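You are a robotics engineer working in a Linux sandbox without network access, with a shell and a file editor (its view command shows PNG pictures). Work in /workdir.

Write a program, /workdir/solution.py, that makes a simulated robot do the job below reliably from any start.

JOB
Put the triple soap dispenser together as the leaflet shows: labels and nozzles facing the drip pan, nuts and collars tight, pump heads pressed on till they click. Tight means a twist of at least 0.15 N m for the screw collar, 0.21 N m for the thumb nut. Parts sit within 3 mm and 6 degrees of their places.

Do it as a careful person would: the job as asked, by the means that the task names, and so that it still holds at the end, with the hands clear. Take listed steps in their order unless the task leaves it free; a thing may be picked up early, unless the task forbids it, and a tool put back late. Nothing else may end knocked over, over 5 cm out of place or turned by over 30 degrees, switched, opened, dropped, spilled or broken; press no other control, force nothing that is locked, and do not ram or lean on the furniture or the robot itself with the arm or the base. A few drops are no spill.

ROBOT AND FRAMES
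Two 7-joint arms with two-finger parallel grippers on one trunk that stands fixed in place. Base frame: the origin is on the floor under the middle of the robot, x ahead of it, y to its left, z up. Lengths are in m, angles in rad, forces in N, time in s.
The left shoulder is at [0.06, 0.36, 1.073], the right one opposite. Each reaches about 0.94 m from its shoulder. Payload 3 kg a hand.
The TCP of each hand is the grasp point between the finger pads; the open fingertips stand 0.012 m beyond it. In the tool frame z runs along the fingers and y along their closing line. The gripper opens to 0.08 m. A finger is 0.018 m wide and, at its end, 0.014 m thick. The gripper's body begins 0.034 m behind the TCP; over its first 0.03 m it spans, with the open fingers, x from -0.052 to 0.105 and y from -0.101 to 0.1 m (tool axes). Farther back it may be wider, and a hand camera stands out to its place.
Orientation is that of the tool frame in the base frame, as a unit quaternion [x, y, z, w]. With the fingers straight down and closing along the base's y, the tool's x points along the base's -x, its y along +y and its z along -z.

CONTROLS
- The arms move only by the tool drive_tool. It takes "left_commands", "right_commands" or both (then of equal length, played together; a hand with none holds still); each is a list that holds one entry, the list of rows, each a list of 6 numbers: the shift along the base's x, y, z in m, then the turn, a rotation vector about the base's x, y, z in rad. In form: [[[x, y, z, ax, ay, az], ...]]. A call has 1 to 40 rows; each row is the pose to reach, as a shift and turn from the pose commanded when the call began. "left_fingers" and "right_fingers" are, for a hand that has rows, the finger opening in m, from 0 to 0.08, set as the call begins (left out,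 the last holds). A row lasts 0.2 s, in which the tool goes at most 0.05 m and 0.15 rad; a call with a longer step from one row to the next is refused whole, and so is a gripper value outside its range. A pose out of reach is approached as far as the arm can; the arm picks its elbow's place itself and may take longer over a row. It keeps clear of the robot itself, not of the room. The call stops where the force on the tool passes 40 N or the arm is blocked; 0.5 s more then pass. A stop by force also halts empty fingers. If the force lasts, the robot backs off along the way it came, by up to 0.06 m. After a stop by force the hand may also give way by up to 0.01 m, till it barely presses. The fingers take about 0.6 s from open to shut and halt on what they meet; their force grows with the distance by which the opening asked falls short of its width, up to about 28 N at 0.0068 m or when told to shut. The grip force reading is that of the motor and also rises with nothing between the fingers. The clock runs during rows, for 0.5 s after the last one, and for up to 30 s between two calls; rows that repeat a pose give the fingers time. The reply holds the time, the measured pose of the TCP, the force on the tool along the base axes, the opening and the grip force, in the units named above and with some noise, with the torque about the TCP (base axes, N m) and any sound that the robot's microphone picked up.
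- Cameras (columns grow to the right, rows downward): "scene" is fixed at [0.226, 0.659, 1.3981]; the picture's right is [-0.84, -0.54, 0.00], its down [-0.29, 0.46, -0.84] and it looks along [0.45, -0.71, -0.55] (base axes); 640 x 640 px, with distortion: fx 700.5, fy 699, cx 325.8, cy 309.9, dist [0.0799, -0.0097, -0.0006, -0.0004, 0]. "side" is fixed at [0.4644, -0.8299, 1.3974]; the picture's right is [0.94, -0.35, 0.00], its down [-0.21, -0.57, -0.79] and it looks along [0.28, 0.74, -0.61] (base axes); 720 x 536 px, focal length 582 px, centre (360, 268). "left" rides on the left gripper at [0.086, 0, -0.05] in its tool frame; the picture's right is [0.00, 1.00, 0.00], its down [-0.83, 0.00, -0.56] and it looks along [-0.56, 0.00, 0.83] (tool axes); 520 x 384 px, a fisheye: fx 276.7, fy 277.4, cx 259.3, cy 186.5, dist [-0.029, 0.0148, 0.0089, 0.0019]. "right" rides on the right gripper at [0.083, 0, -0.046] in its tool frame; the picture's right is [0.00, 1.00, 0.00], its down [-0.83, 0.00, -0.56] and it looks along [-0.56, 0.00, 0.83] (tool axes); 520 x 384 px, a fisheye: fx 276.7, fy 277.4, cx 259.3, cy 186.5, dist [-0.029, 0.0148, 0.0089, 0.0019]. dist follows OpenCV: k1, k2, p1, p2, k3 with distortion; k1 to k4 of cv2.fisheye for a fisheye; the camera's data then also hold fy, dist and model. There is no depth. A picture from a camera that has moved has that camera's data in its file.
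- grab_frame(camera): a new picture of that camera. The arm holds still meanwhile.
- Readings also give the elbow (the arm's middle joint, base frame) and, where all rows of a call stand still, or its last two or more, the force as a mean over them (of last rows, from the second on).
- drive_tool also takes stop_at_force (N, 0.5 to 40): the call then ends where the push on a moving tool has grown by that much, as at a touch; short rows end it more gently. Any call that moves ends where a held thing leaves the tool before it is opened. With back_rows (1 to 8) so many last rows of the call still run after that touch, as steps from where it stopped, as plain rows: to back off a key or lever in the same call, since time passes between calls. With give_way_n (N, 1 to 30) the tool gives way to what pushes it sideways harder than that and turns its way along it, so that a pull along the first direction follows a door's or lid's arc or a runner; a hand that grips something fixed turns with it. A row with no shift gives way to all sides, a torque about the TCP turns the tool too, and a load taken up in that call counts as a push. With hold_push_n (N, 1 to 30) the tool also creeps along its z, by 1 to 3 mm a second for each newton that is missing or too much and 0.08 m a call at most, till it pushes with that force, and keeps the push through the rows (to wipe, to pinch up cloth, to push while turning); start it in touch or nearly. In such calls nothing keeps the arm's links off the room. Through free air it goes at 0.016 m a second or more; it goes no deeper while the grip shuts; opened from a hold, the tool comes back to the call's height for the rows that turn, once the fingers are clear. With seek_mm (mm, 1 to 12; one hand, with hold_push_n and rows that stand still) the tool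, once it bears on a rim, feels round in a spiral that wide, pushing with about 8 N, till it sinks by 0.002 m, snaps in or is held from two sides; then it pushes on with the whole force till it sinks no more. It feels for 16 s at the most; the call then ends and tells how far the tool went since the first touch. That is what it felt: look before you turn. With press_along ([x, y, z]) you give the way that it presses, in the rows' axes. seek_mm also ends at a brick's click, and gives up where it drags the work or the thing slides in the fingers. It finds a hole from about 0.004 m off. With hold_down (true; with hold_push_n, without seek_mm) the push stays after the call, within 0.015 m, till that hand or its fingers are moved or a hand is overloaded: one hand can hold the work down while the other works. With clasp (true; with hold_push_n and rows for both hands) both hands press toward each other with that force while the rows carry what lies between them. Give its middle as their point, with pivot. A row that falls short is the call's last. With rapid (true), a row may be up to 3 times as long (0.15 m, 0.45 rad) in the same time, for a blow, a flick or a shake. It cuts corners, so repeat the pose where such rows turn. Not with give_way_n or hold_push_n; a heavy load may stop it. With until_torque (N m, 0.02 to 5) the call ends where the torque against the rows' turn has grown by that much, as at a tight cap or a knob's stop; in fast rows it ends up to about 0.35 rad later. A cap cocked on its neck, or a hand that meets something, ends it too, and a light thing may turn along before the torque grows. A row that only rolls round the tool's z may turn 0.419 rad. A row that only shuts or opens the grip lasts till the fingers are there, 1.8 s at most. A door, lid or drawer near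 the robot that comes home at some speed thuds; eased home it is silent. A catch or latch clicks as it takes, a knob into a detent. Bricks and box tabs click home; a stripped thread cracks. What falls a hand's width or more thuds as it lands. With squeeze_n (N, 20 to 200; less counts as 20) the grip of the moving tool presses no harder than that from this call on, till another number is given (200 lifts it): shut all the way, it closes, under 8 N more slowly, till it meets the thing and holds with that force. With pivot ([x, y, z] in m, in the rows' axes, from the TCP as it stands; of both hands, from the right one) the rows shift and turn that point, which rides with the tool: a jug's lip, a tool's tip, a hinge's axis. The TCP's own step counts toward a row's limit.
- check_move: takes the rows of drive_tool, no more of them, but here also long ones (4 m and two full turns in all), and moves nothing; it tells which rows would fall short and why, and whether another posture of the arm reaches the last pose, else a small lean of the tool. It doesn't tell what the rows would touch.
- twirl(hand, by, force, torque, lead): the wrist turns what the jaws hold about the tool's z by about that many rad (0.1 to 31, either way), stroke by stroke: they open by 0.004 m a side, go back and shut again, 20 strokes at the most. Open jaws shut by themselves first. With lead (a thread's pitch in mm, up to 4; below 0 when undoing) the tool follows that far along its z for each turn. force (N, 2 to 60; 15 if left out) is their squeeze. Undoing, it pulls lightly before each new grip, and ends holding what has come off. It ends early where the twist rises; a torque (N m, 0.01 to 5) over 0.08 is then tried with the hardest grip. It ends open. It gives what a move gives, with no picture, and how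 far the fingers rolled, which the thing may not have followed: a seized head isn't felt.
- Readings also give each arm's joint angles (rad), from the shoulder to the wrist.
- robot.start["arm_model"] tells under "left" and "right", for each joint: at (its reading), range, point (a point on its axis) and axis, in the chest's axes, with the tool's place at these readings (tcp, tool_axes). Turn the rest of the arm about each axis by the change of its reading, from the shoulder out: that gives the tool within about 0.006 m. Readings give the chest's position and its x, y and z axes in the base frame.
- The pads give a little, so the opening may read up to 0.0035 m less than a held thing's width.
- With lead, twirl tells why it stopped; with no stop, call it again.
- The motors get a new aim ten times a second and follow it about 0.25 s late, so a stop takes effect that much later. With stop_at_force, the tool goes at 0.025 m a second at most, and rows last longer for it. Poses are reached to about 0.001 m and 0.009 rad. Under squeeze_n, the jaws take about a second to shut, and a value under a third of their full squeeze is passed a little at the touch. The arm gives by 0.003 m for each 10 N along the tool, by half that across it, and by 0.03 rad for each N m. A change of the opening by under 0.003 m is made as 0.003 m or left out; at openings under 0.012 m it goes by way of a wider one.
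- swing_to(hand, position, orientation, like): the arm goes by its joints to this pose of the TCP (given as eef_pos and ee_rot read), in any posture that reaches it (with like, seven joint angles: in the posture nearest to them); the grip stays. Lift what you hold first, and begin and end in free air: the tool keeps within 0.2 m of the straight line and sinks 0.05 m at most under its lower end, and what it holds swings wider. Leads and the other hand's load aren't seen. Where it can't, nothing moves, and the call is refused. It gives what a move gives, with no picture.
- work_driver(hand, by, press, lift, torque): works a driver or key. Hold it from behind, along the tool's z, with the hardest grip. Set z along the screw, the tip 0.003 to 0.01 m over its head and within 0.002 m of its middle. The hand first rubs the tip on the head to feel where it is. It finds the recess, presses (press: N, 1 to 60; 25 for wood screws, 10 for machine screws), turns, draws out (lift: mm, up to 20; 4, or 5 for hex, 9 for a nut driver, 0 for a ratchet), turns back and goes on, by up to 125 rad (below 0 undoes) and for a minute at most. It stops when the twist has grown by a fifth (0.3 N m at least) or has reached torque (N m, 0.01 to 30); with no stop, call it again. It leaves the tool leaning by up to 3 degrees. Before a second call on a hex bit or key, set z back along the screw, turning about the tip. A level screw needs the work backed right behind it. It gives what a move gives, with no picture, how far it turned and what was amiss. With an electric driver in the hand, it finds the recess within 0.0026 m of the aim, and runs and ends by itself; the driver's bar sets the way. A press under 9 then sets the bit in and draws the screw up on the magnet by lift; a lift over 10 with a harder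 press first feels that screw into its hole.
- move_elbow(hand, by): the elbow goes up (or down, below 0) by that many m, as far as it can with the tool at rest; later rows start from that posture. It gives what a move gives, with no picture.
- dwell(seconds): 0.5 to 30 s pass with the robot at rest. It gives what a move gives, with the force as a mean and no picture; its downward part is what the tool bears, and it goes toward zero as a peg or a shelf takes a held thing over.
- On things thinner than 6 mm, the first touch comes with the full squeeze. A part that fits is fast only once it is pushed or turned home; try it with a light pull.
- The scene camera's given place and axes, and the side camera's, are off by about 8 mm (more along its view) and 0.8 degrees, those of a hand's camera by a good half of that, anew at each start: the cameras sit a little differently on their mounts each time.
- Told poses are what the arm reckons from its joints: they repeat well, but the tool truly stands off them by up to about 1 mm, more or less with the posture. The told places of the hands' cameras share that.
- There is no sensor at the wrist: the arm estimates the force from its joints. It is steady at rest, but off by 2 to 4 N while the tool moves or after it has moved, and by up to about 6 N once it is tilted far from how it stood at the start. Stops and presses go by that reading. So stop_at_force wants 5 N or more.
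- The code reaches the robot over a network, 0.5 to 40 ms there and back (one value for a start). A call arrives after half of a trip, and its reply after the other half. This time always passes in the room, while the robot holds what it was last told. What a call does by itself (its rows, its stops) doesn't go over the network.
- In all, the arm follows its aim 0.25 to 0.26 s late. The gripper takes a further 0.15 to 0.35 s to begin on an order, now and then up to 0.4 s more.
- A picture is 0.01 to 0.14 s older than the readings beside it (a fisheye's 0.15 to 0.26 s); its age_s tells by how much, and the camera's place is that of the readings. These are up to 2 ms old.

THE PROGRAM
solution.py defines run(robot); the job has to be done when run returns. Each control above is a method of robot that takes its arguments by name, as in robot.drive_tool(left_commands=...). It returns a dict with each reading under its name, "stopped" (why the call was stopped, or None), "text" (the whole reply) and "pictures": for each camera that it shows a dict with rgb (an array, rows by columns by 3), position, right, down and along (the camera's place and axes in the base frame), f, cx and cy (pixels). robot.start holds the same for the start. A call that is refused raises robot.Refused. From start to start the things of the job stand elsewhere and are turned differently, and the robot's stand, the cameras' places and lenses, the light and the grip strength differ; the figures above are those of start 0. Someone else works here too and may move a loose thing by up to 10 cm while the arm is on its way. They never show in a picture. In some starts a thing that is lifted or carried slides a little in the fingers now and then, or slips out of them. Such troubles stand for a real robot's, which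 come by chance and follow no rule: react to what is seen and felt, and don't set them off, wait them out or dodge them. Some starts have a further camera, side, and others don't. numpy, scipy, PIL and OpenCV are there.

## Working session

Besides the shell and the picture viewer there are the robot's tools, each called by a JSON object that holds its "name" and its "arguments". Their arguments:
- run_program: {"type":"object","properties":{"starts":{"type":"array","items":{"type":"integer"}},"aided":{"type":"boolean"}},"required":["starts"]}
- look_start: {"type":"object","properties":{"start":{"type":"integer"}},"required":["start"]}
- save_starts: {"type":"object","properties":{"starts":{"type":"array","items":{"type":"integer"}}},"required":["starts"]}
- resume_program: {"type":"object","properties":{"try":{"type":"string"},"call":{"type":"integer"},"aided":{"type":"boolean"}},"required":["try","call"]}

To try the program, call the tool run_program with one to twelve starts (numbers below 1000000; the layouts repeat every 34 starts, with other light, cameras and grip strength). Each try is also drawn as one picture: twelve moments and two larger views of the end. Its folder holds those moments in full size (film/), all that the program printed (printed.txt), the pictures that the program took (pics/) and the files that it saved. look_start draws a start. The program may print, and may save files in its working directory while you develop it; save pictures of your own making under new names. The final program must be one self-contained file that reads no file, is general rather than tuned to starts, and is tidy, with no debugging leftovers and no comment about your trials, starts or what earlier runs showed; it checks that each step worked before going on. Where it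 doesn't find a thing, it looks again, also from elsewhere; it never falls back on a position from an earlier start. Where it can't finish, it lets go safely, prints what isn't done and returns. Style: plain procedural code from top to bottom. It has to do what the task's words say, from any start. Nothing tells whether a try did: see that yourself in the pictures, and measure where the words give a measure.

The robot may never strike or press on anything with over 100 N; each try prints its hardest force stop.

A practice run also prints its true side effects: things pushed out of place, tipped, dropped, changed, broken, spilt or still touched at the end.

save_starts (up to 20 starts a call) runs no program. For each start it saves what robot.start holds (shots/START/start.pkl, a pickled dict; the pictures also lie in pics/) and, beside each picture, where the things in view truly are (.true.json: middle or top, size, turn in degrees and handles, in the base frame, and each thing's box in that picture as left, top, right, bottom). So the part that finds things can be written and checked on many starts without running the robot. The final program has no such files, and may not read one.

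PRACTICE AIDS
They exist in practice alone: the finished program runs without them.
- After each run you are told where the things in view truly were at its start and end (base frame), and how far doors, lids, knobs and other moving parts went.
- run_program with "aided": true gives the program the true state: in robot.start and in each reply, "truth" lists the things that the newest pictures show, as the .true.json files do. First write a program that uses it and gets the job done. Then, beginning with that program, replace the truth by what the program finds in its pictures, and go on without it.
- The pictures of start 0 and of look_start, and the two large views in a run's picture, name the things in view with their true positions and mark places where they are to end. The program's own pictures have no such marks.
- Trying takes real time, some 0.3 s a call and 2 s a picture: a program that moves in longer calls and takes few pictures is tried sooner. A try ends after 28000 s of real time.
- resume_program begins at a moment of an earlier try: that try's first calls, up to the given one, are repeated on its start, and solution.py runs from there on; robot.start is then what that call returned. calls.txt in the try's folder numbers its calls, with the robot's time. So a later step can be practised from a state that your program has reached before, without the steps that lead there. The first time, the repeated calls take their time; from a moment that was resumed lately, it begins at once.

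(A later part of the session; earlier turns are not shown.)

```bash
cd /workdir && ls runs/003_start1 runs/003_start1/pics | head -100; head -8 runs/003_start1/calls.txt; cat > mont.py <<'E'
import sys,cv2,numpy as np
def mont(files,out,cols=3,sc=1.0):
    ims=[]
    for f in files:
        a=cv2.imread(f) if isinstance(f,str) else f
        a=cv2.resize(a,None,fx=sc,fy=sc,interpolation=cv2.INTER_CUBIC) if sc!=1 else a.copy()
        if isinstance(f,str): cv2.putText(a,f.split('/')[-1][:-4],(4,16),0,0.55,(0,255,255),2)
        ims.append(a)
    H=max(i.shape[0] for i in ims);W=max(i.shape[1] for i in ims)
    rows=(len(ims)+cols-1)//cols
    M=np.zeros((rows*H,cols*W,3),np.uint8)
    for k,i in enumerate(ims): M[k//cols*H:k//cols*H+i.shape[0],k%cols*W:k%cols*W+i.shape[1]]=i
    cv2.imwrite(out,M)
if __name__=='__main__': mont(sys.argv[4:],sys.argv[1],int(sys.argv[2]),float(sys.argv[3]))
E
F=(runs/003_start1/pics/*left.png); python3 mont.py v/a.png 2 1.8 ${F[@]:1:4}; python3 mont.py v/b.png 2 1.8 ${F[@]:5:4}
```

```text
runs/003_start1:
calls.txt
film
film.png
pics
printed.txt
solution.py

runs/003_start1/pics:
000_left.json
000_left.png
000_right.json
000_right.png
000_scene.json
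000_scene.png
000_side.json
000_side.png
003_left.json
003_left.png
005_left.json
005_left.png
008_left.json
008_left.png
010_left.json
010_left.png
012_left.json
012_left.png
014_left.json
014_left.png
017_left.json
017_left.png
019_left.json
019_left.png
021_left.json
021_left.png
024_left.json
024_left.png
026_left.json
026_left.png
028_left.json
028_left.png
030_left.json
030_left.png
033_left.json
033_left.png
035_right.json
035_right.png
037_right.json
037_right.png
039_right.json
039_right.png
042_right.json
042_right.png
044_right.json
044_right.png
046_right.json
046_right.png
049_right.json
049_right.png
051_right.json
051_right.png
053_right.json
053_right.png
056_right.json
056_right.png
058_right.json
058_right.png
1 1.6 s drive_tool
2 3.5 s drive_tool
3 3.5 s grab_frame
4 4.4 s drive_tool
5 4.4 s grab_frame
6 5.5 s drive_tool
7 5.5 s grab_frame
8 6.7 s drive_tool
```

View /workdir/v/a.png

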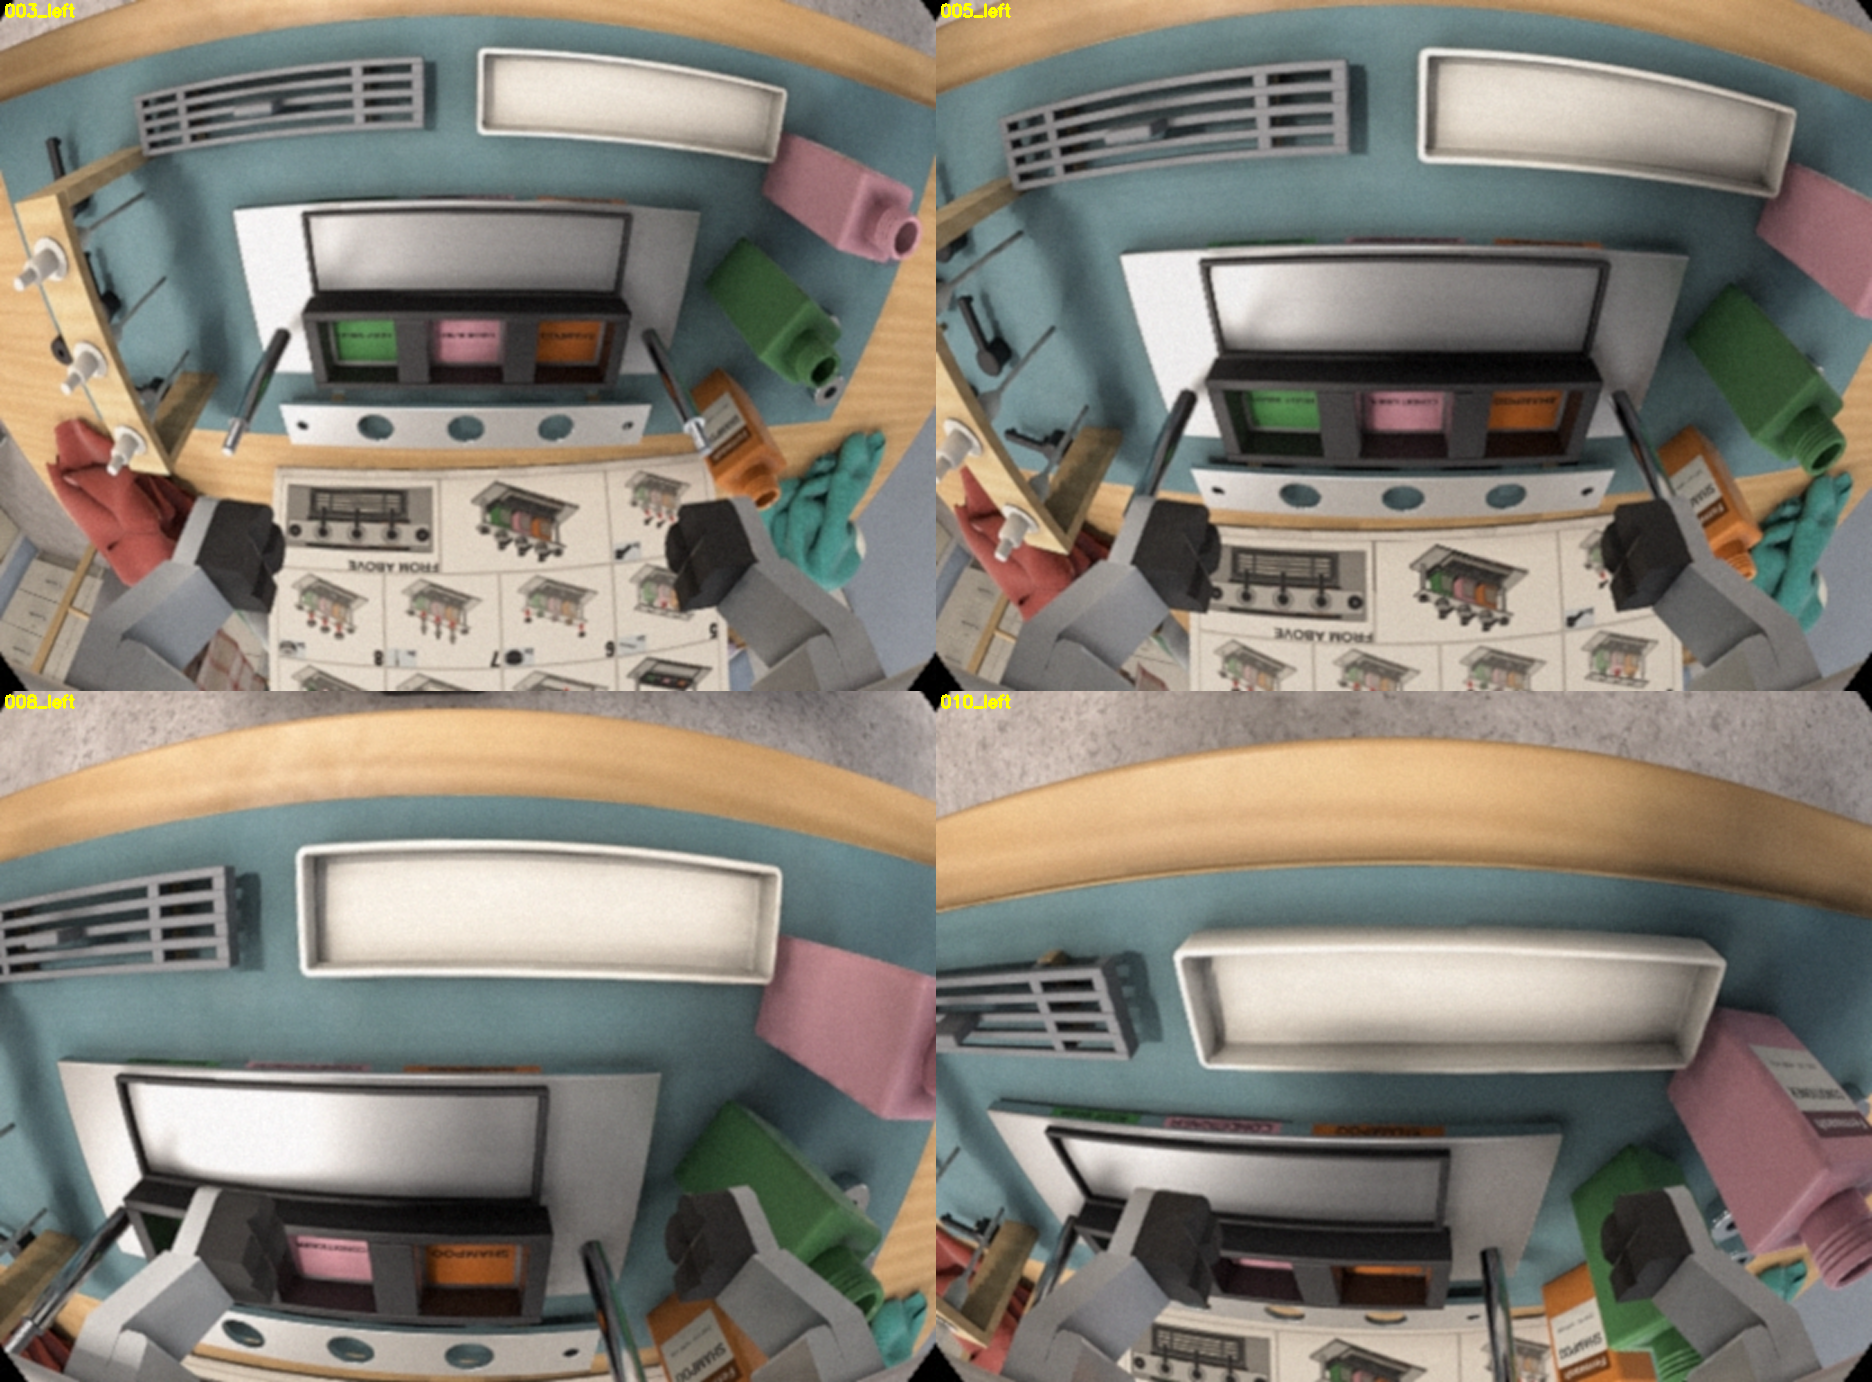

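View /workdir/v/b.png

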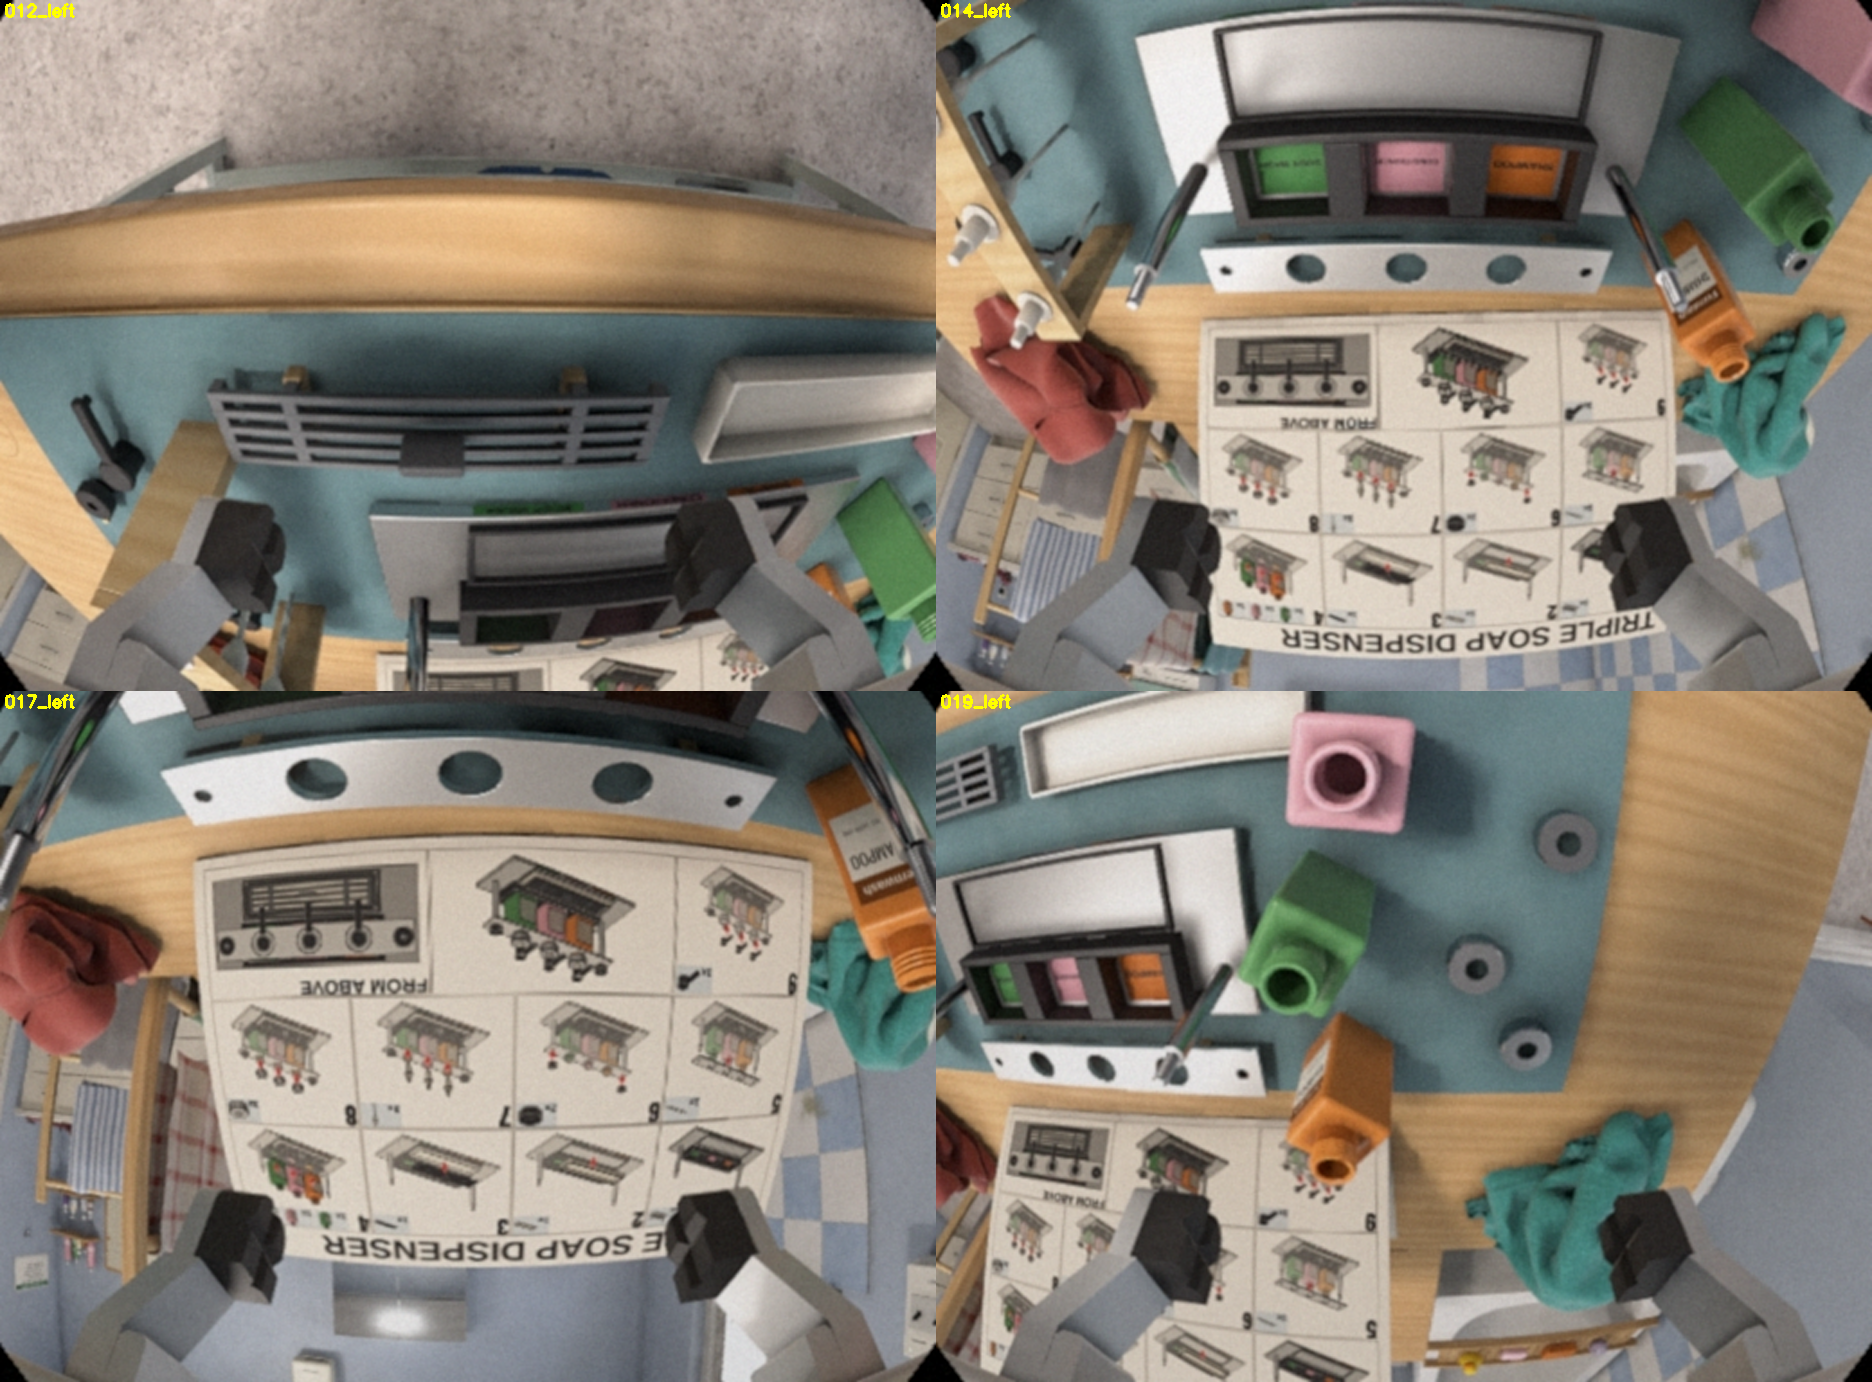

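```bash
cd /workdir && P=runs/003_start1/pics; python3 mont.py v/a.png 3 1.25 $P/000_left.png $P/021_left.png $P/024_left.png $P/030_left.png $P/035_right.png $P/037_right.png; python3 mont.py v/b.png 3 1.25 $P/039_right.png $P/042_right.png $P/044_right.png $P/049_right.png $P/053_right.png $P/058_right.png
```

```text
(no output)
```

View /workdir/v/a.png

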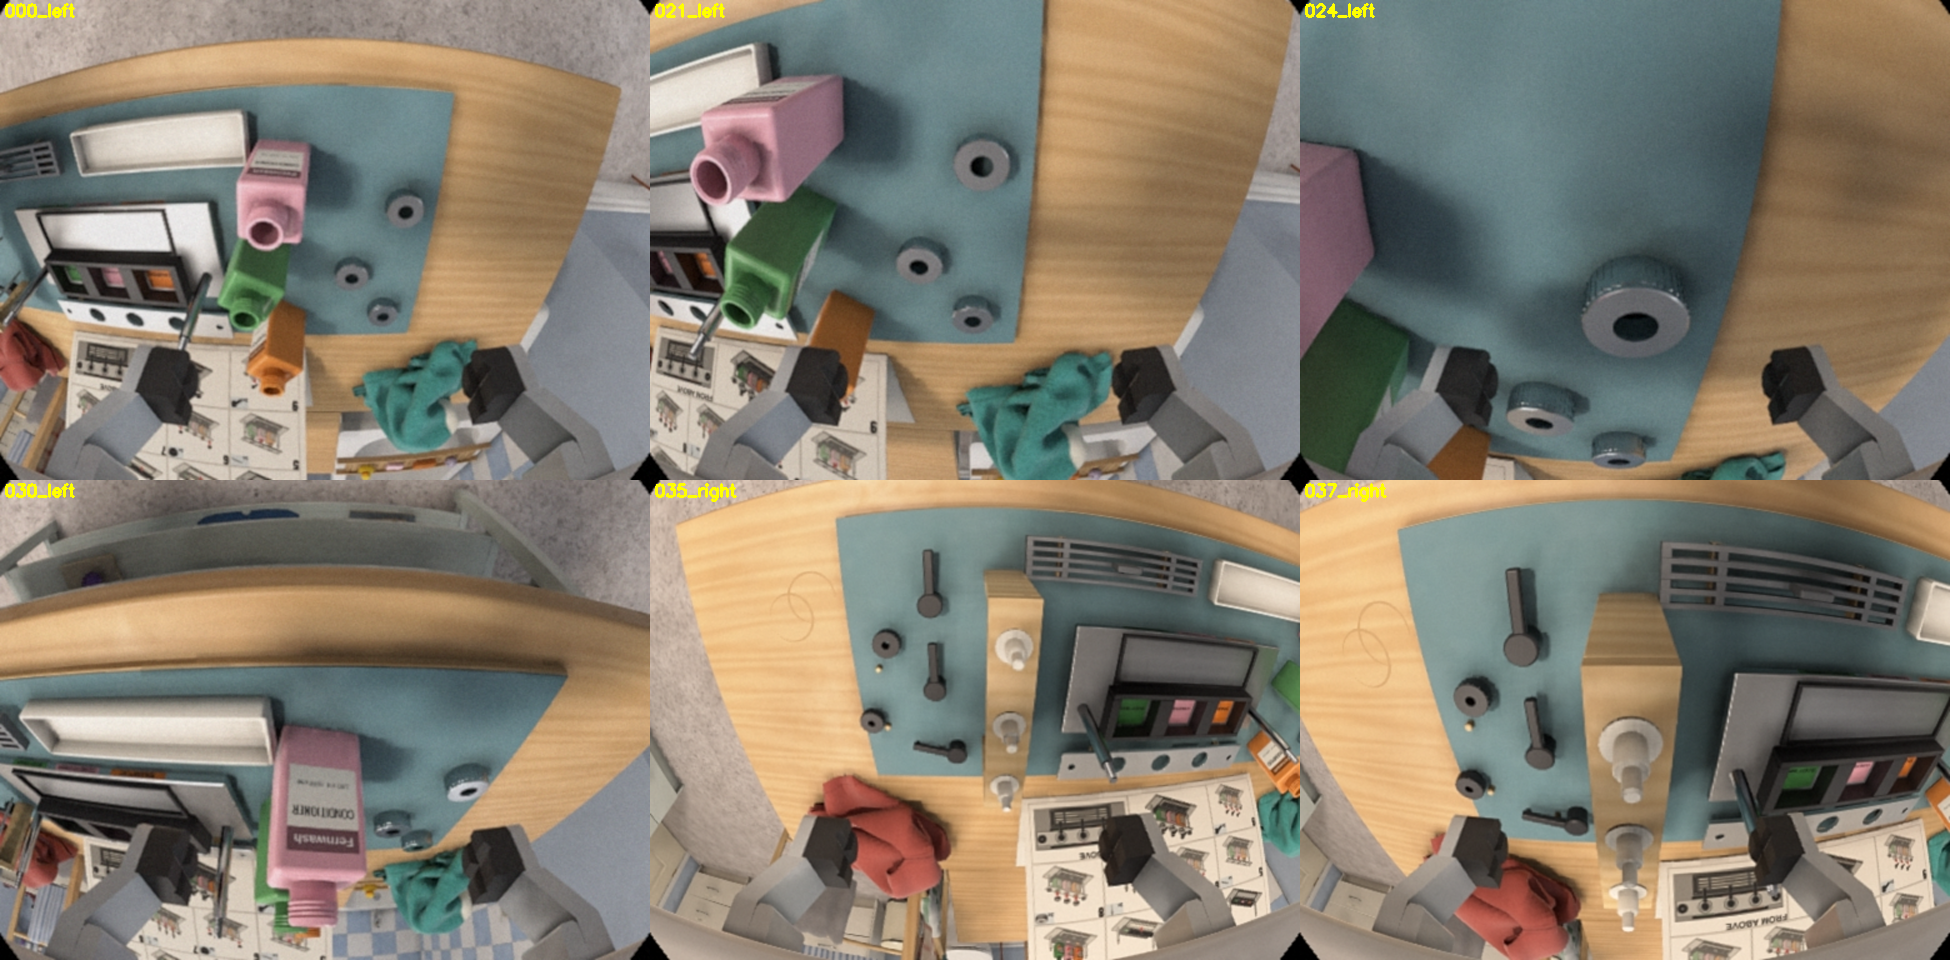

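View /workdir/v/b.png

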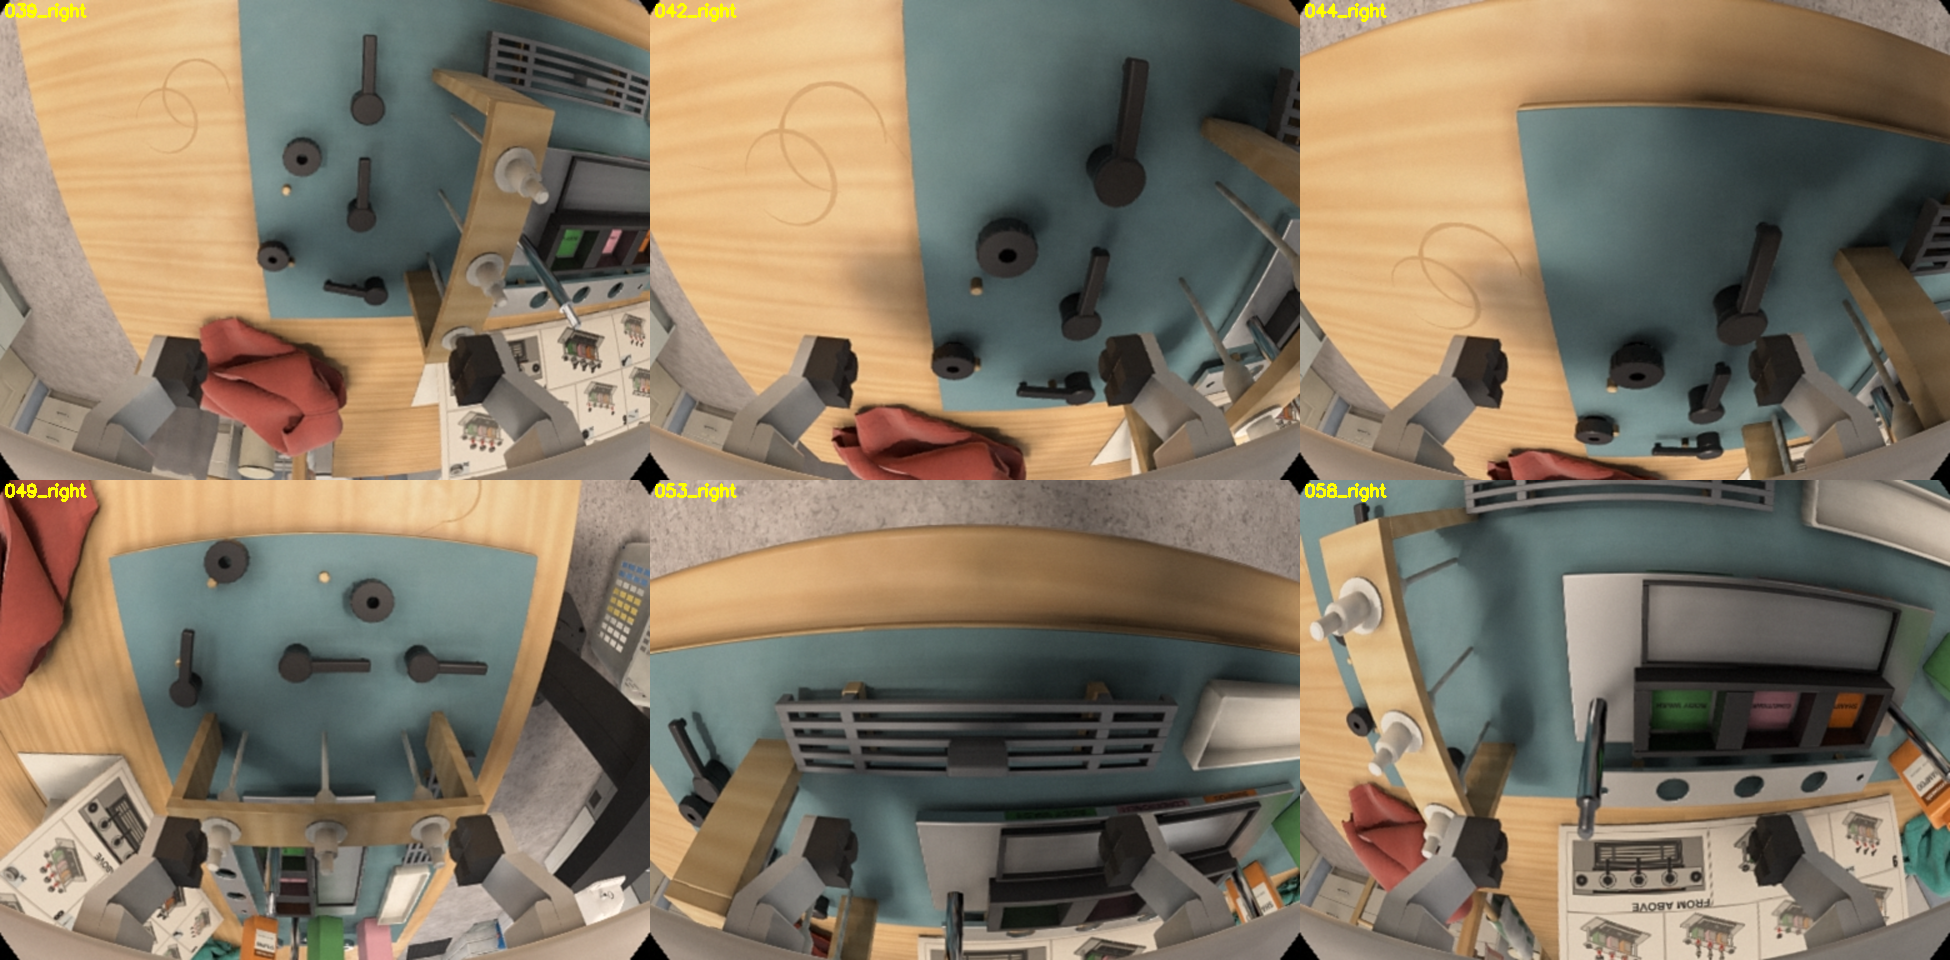

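```bash
cd /workdir && python3 - <<'E'
import pickle,numpy as np,cv2
from scipy.spatial.transform import Rotation as Rot
from mont import mont
for i in range(0,34,3):
    d=pickle.load(open(f'shots/{i}/start.pkl','rb'))
    s=f'{i} '
    for h in ['left','right']:
        p=d['pictures'][h];R=Rot.from_quat(d[h+'_ee_rot']).as_matrix()
        s+=f"{np.round(R.T@(p['position']-d[h+'_eef_pos']),4)} {np.round(R.T@p['along'],3)} {p['f']} {p['cx']} {p['cy']} {p['dist']} | "
    p=d['pictures']['scene'];q=d['pictures'].get('side')
    print(s, p['f'],p.get('model'), q['position'].round(2), q['rgb'].shape)
mont([cv2.imread(f'shots/{i}/pics/000_left.png') for i in range(0,34) if i not in (18,20,30,33)],'v/a.png',6,0.62)
E
```

```text
0 [ 0.0858 -0.0001 -0.0507] [-0.562 -0.     0.828] 276.7 259.3 186.5 [-0.029   0.0148  0.0089  0.0019] | [ 0.0832 -0.0001 -0.0464] [-0.562 -0.001  0.827] 276.7 259.3 186.5 [-0.029   0.0148  0.0089  0.0019] |  700.5 radial [ 0.46 -0.83  1.4 ] (536, 720, 3)
3 [ 0.0869 -0.0005 -0.0502] [-0.564  0.001  0.826] 276.7 259.3 186.5 [-0.029   0.0148  0.0089  0.0019] | [ 0.0868  0.0001 -0.0506] [-0.564 -0.001  0.826] 276.7 259.3 186.5 [-0.029   0.0148  0.0089  0.0019] |  872.3 radial [ 0.34 -0.56  1.69] (536, 720, 3)
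6 [ 0.086  -0.0008 -0.0507] [-0.562 -0.001  0.827] 276.7 259.3 186.5 [-0.029   0.0148  0.0089  0.0019] | [ 0.0865 -0.0001 -0.0506] [-0.564 -0.     0.826] 276.7 259.3 186.5 [-0.029   0.0148  0.0089  0.0019] |  600.2 radial [1.52 0.22 1.85] (536, 720, 3)
9 [ 0.0866  0.0009 -0.0506] [-0.561  0.001  0.827] 276.7 259.3 186.5 [-0.029   0.0148  0.0089  0.0019] | [ 0.0858  0.0005 -0.0509] [-0.562  0.     0.827] 276.7 259.3 186.5 [-0.029   0.0148  0.0089  0.0019] |  872.3 radial [0.48 0.84 1.38] (536, 720, 3)
12 [ 0.0859  0.0009 -0.0506] [-0.562 -0.     0.827] 276.7 259.3 186.5 [-0.029   0.0148  0.0089  0.0019] | [ 0.086   0.0005 -0.0502] [-0.562  0.001  0.827] 276.7 259.3 186.5 [-0.029   0.0148  0.0089  0.0019] |  640.8 radial [-0.02  1.11  1.95] (536, 720, 3)
15 [ 0.0857 -0.0007 -0.0506] [-0.563 -0.     0.826] 276.7 259.3 186.5 [-0.029   0.0148  0.0089  0.0019] | [ 0.0868 -0.0003 -0.0506] [-0.563 -0.     0.826] 276.7 259.3 186.5 [-0.029   0.0148  0.0089  0.0019] |  576.3 radial [ 0.48 -0.49  1.67] (536, 720, 3)
18 [ 0.0863  0.0003 -0.0506] [-0.563  0.     0.826] 276.7 259.3 186.5 [-0.029   0.0148  0.0089  0.0019] | [ 0.0858  0.0001 -0.0505] [-0.563  0.     0.826] 276.7 259.3 186.5 [-0.029   0.0148  0.0089  0.0019] |  872.3 radial [ 1.41 -0.09  1.71] (536, 720, 3)
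21 [ 0.0857  0.0006 -0.0506] [-0.562  0.     0.827] 276.7 259.3 186.5 [-0.029   0.0148  0.0089  0.0019] | [ 0.0856 -0.0002 -0.0508] [-0.562 -0.     0.827] 276.7 259.3 186.5 [-0.029   0.0148  0.0089  0.0019] |  551.9 radial [ 0.17 -1.    1.57] (536, 720, 3)
24 [ 0.0869 -0.0003 -0.0508] [-0.561  0.002  0.828] 276.7 259.3 186.5 [-0.029   0.0148  0.0089  0.0019] | [ 0.0866  0.0002 -0.0507] [-0.562  0.002  0.827] 276.7 259.3 186.5 [-0.029   0.0148  0.0089  0.0019] |  872.3 radial [ 0.14 -0.97  2.18] (536, 720, 3)
27 [ 0.0858  0.0005 -0.0507] [-0.563  0.001  0.827] 276.7 259.3 186.5 [-0.029   0.0148  0.0089  0.0019] | [ 0.0855 -0.0002 -0.0507] [-0.564  0.001  0.826] 276.7 259.3 186.5 [-0.029   0.0148  0.0089  0.0019] |  655.3 radial [ 1.26 -0.12  1.66] (536, 720, 3)
30 [ 0.0857  0.0004 -0.0505] [-0.562  0.001  0.827] 276.7 259.3 186.5 [-0.029   0.0148  0.0089  0.0019] | [ 0.0858 -0.0004 -0.0507] [-0.563  0.     0.827] 276.7 259.3 186.5 [-0.029   0.0148  0.0089  0.0019] |  872.3 radial [0.48 0.58 1.69] (536, 720, 3)
33 [ 0.0856  0.     -0.0504] [-0.562 -0.     0.827] 276.7 259.3 186.5 [-0.029   0.0148  0.0089  0.0019] | [ 0.086  -0.0002 -0.0508] [-0.563 -0.     0.827] 276.7 259.3 186.5 [-0.029   0.0148  0.0089  0.0019] |  571.6 radial [ 0.02 -1.15  1.92] (536, 720, 3)
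```

View /workdir/v/a.png

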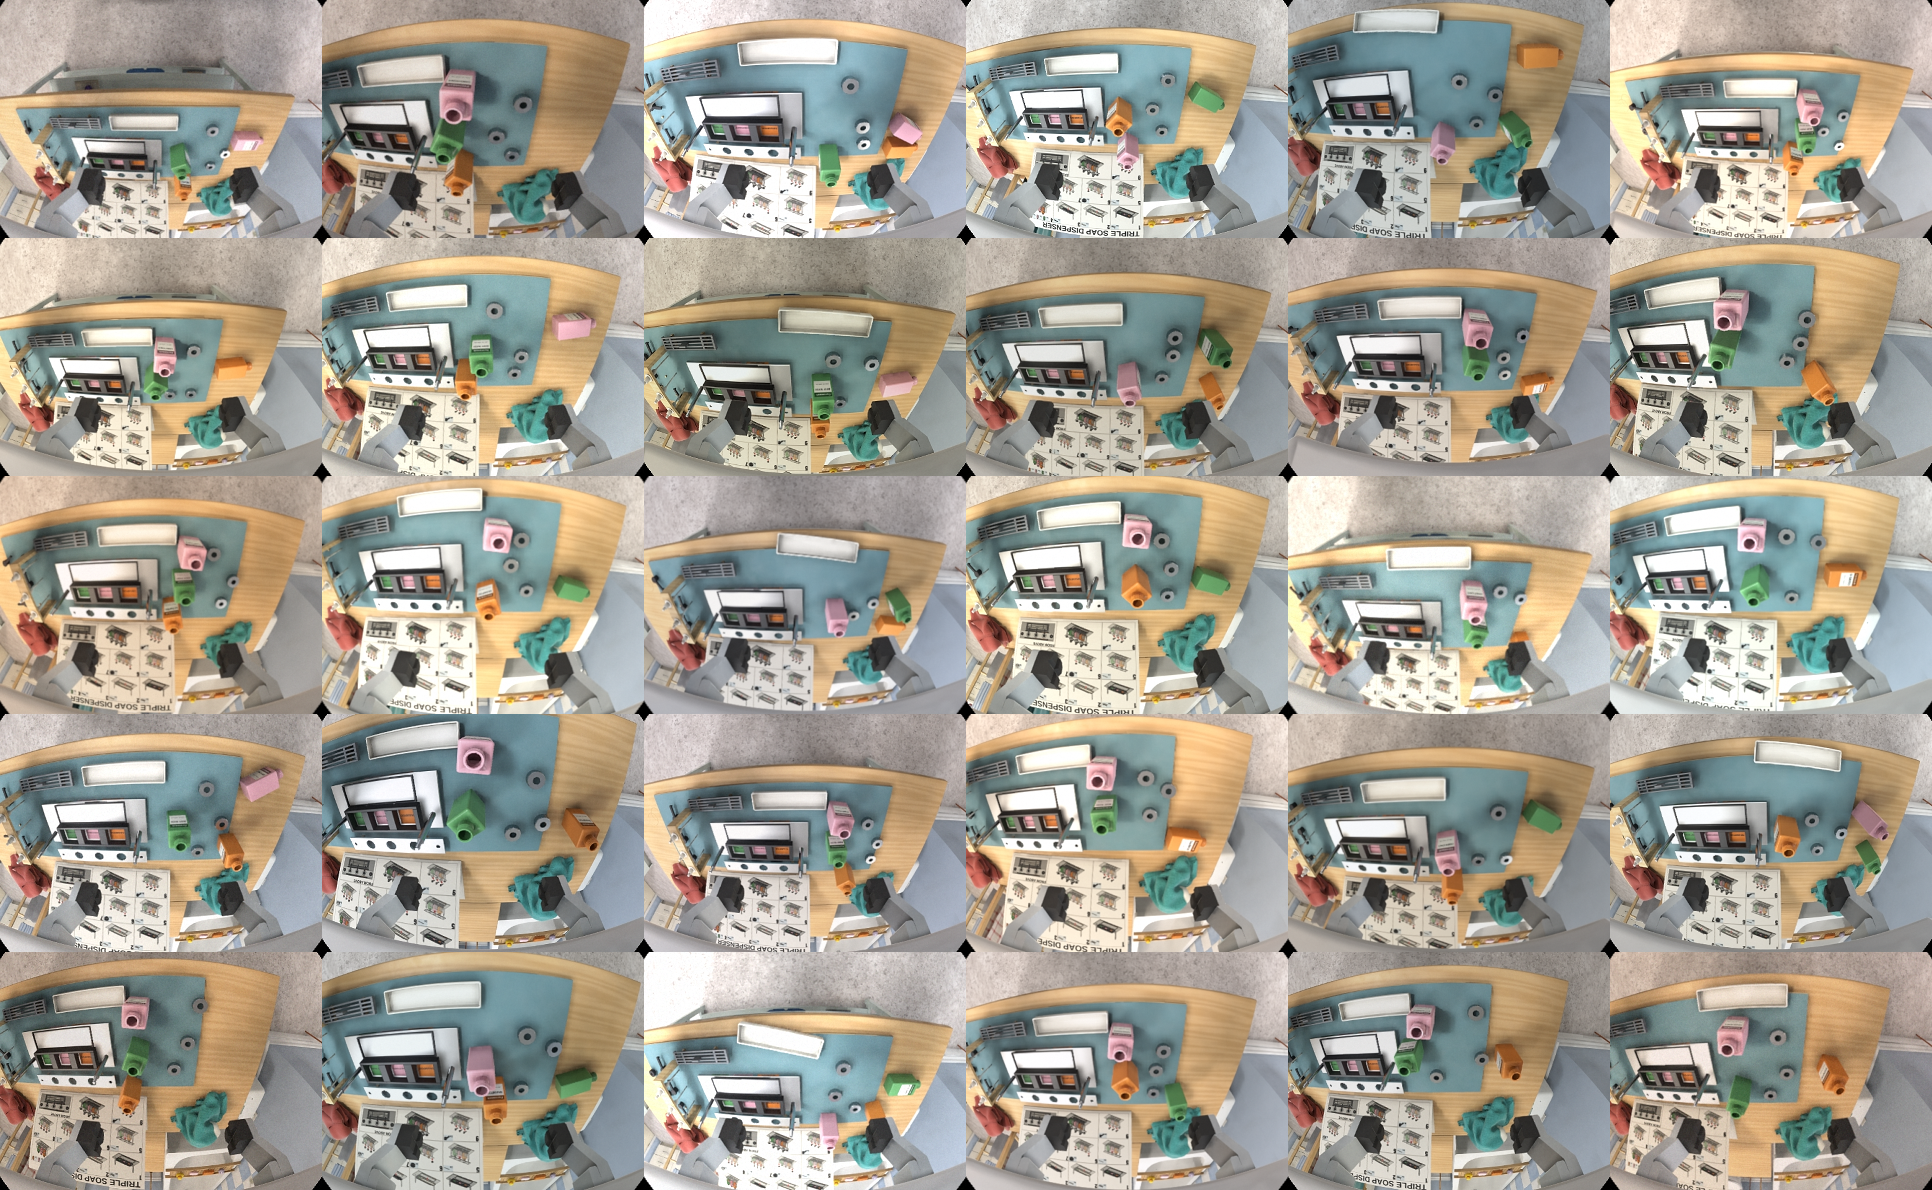

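```bash
cd /workdir && cat > geo.py <<'E'
import json,glob,cv2,numpy as np
from scipy.spatial.transform import Rotation as Rot
from scipy.optimize import least_squares
def load(f):
    p=json.load(open(f[:-4]+'.json')); p['rgb']=cv2.imread(f)[:,:,::-1].copy(); p['name']=f.split('/')[-1][:-4]
    for k in('position','right','down','along'): p[k]=np.array(p[k],float)
    return p
def pose(p,m=np.zeros(6)):
    R=np.c_[p['right'],p['down'],p['along']]; u,_,v=np.linalg.svd(R); R=u@v
    return R@Rot.from_rotvec(m[3:]).as_matrix(), p['position']+R@m[:3]
def proj(p,X,m=np.zeros(6)):
    R,t=pose(p,m); c=(np.atleast_2d(X)-t)@R
    r=np.hypot(c[:,0],c[:,1])+1e-12; th=np.arctan2(r,c[:,2]); k=p['dist'];t2=th*th
    d=th*(1+t2*(k[0]+t2*(k[1]+t2*(k[2]+t2*k[3]))))
    return np.c_[p['cx']+p['f']*d*c[:,0]/r,p['cy']+p['fy']*d*c[:,1]/r]
def rays(p,uv,m=np.zeros(6)):
    R,t=pose(p,m); uv=np.atleast_2d(uv).astype(float)
    x=(uv[:,0]-p['cx'])/p['f'];y=(uv[:,1]-p['cy'])/p['fy'];d=np.hypot(x,y)+1e-12;th=d.copy();k=p['dist']
    for _ in range(8):
        t2=th*th; th=d/(1+t2*(k[0]+t2*(k[1]+t2*(k[2]+t2*k[3]))))
    return t,np.c_[np.sin(th)*x/d,np.sin(th)*y/d,np.cos(th)]@R.T
def tri(obs,m):
    A=np.zeros((3,3));b=np.zeros(3)
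    for p,uv in obs:
        t,d=rays(p,uv,m);d=d[0];P=np.eye(3)-np.outer(d,d);A+=P;b+=P@t
    return np.linalg.solve(A,b)
def ortho(p,m,z,x0,x1,y0,y1,res=0.0005):
    xs=np.arange(x1,x0,-res);ys=np.arange(y1,y0,-res)
    X,Y=np.meshgrid(xs,ys,indexing='ij')
    uv=proj(p,np.c_[X.ravel(),Y.ravel(),np.full(X.size,z)],m).astype(np.float32).reshape(X.shape+(2,))
    return cv2.remap(p['rgb'],uv[...,0],uv[...,1],cv2.INTER_CUBIC)
def selfcal(P):
    sift=cv2.SIFT_create(contrastThreshold=0.02)
    F=[]
    for p in P:
        g=cv2.resize(cv2.cvtColor(p['rgb'],cv2.COLOR_RGB2GRAY),None,fx=2,fy=2,interpolation=cv2.INTER_CUBIC)
        k,d=sift.detectAndCompute(g,None); F.append(((np.array([a.pt for a in k])-0.25+0.5)/2-0.5,d))
    pairs=[]
    for i in range(len(P)):
        for j in range(i):
            mm=[a for a,b in cv2.BFMatcher().knnMatch(F[i][1],F[j][1],k=2) if a.distance<0.65*b.distance]
            if not mm: continue
            a=F[i][0][[x.queryIdx for x in mm]];b=F[j][0][[x.trainIdx for x in mm]]
            ok=np.linalg.norm(a-b,axis=1)>3
            if ok.sum()>3: pairs.append((i,j,a[ok],b[ok]))
    def res(m):
        o=[]
        for i,j,a,b in pairs:
            t1,d1=rays(P[i],a,m);t2,d2=rays(P[j],b,m);B=t2-t1
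            n1=np.cross(B,d2);n2=np.cross(B,d1)
            o.append(277*(d1*n1).sum(1)/np.sqrt((n1**2).sum(1)+(n2**2).sum(1)))
        return np.r_[np.concatenate(o),m[:3]/0.004,m[3:]/0.008]
    m=np.zeros(6)
    for s in(3,1,0.4): m=least_squares(res,m,loss='cauchy',f_scale=s,x_scale=0.001).x
    r=res(m);print(len(r),np.median(abs(r)),np.median(abs(res(m*0))),m.round(4))
    return m
E
python3 - <<'E'
from geo import *
from mont import mont
for h in('left','right'):
    P=[load(f) for f in sorted(glob.glob(f'runs/003_start1/pics/*{h}.png'))]
    m=selfcal(P); np.save(f'v/m003{h}.npy',m)
a=cv2.imread('runs/003_start1/pics/042_right.png');b=cv2.imread('runs/003_start1/pics/024_left.png')
mont([a[250:384,40:200],a[250:384,340:500],b[250:384,40:200],b[250:384,340:500]],'v/a.png',4,3)
E
```

```text
5757 0.9352706817648877 1.1000981046252973 [-0.1729 -0.0011  0.0071 -0.0201  0.0004 -0.0017]
5774 1.1883463075116691 1.4087988710914314 [-0.006  -0.0002 -0.0144 -0.0218  0.0085  0.0078]
```

View /workdir/v/a.png

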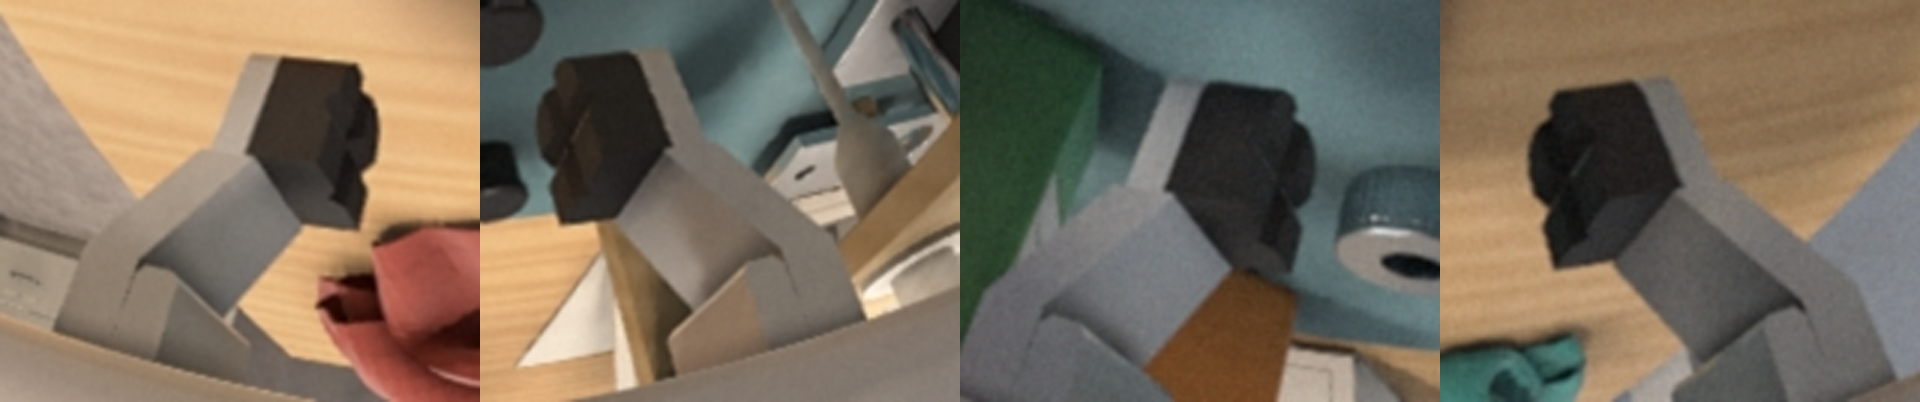

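```bash
cd /workdir && cat > solution.py <<'E'
import numpy as np
from scipy.spatial.transform import Rotation as Rot
def Rdown(yaw=0,tilt=0):
    return Rot.from_euler('z',yaw).as_matrix()@Rot.from_euler('y',-tilt).as_matrix()@np.diag([-1.,1,-1])
def run(robot):
    st=dict(robot.start)
    def move(h,p,R,**k):
        nonlocal st
        p0=np.array(st[h+'_eef_pos']);R0=Rot.from_quat(st[h+'_ee_rot']).as_matrix()
        d=np.array(p)-p0; w=Rot.from_matrix(R@R0.T).as_rotvec()
        n=int(max(1,np.ceil(np.linalg.norm(d)/0.045),np.ceil(np.linalg.norm(w)/0.14)))
        rows=[list(map(float,np.r_[d,w]*(i+1)/n)) for i in range(n)]
        st=robot.drive_tool(**{h+'_commands':[rows]},**k)
        a=st[h+'_eef_pos'];qa=st[h+'_ee_rot']
        st=robot.dwell(seconds=0.5); b=st[h+'_eef_pos'];qb=st[h+'_ee_rot']
        st=robot.dwell(seconds=0.5); c=st[h+'_eef_pos'];qc=st[h+'_ee_rot']
        ang=lambda q:np.round((Rot.from_quat(q)*Rot.from_matrix(R).inv()).as_rotvec()*1e3,0)
        print(h[0],np.round(p,3),np.round((np.array(a)-p)*1e3,1),np.round((np.array(b)-p)*1e3,1),np.round((np.array(c)-p)*1e3,1),ang(qa),ang(qc),st[h+'_ft_force'],st[h+'_joint angles'][6])
    def look(h):
        r=robot.grab_frame(camera=h)
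        return r
    move('right',[0.45,-0.45,1.05],Rdown())
    for h,s in(('left',1),('right',-1)):
      for p,y,t in [([0.70,0.0,0.96],0,0),([0.72,0.04,0.95],0,-0.35),([0.62,0.0,0.95],0,0.3),([0.72,0.0,0.95],-0.8,0),([0.73,0.02,0.95],-1.57,0),([0.73,0.06,0.95],-1.57,-0.4),([0.72,0.09,0.95],-2.4,0),([0.72,0.09,0.95],-1.0,0),([0.70,0.04,0.94],0.5,0),([0.72,0.06,0.95],1.2,0),([0.72,0.12,0.92],0.,0),([0.45,0.45,1.05],0,0)]:
        move(h,[p[0],p[1]*s,p[2]],Rdown(y*s,t)); r=look(h)
    print({k:v for k,v in r.items() if k!='pictures'}); print({k:v for k,v in r['pictures']['right'].items() if k!='rgb'})
E
```

```text
(no output)
```

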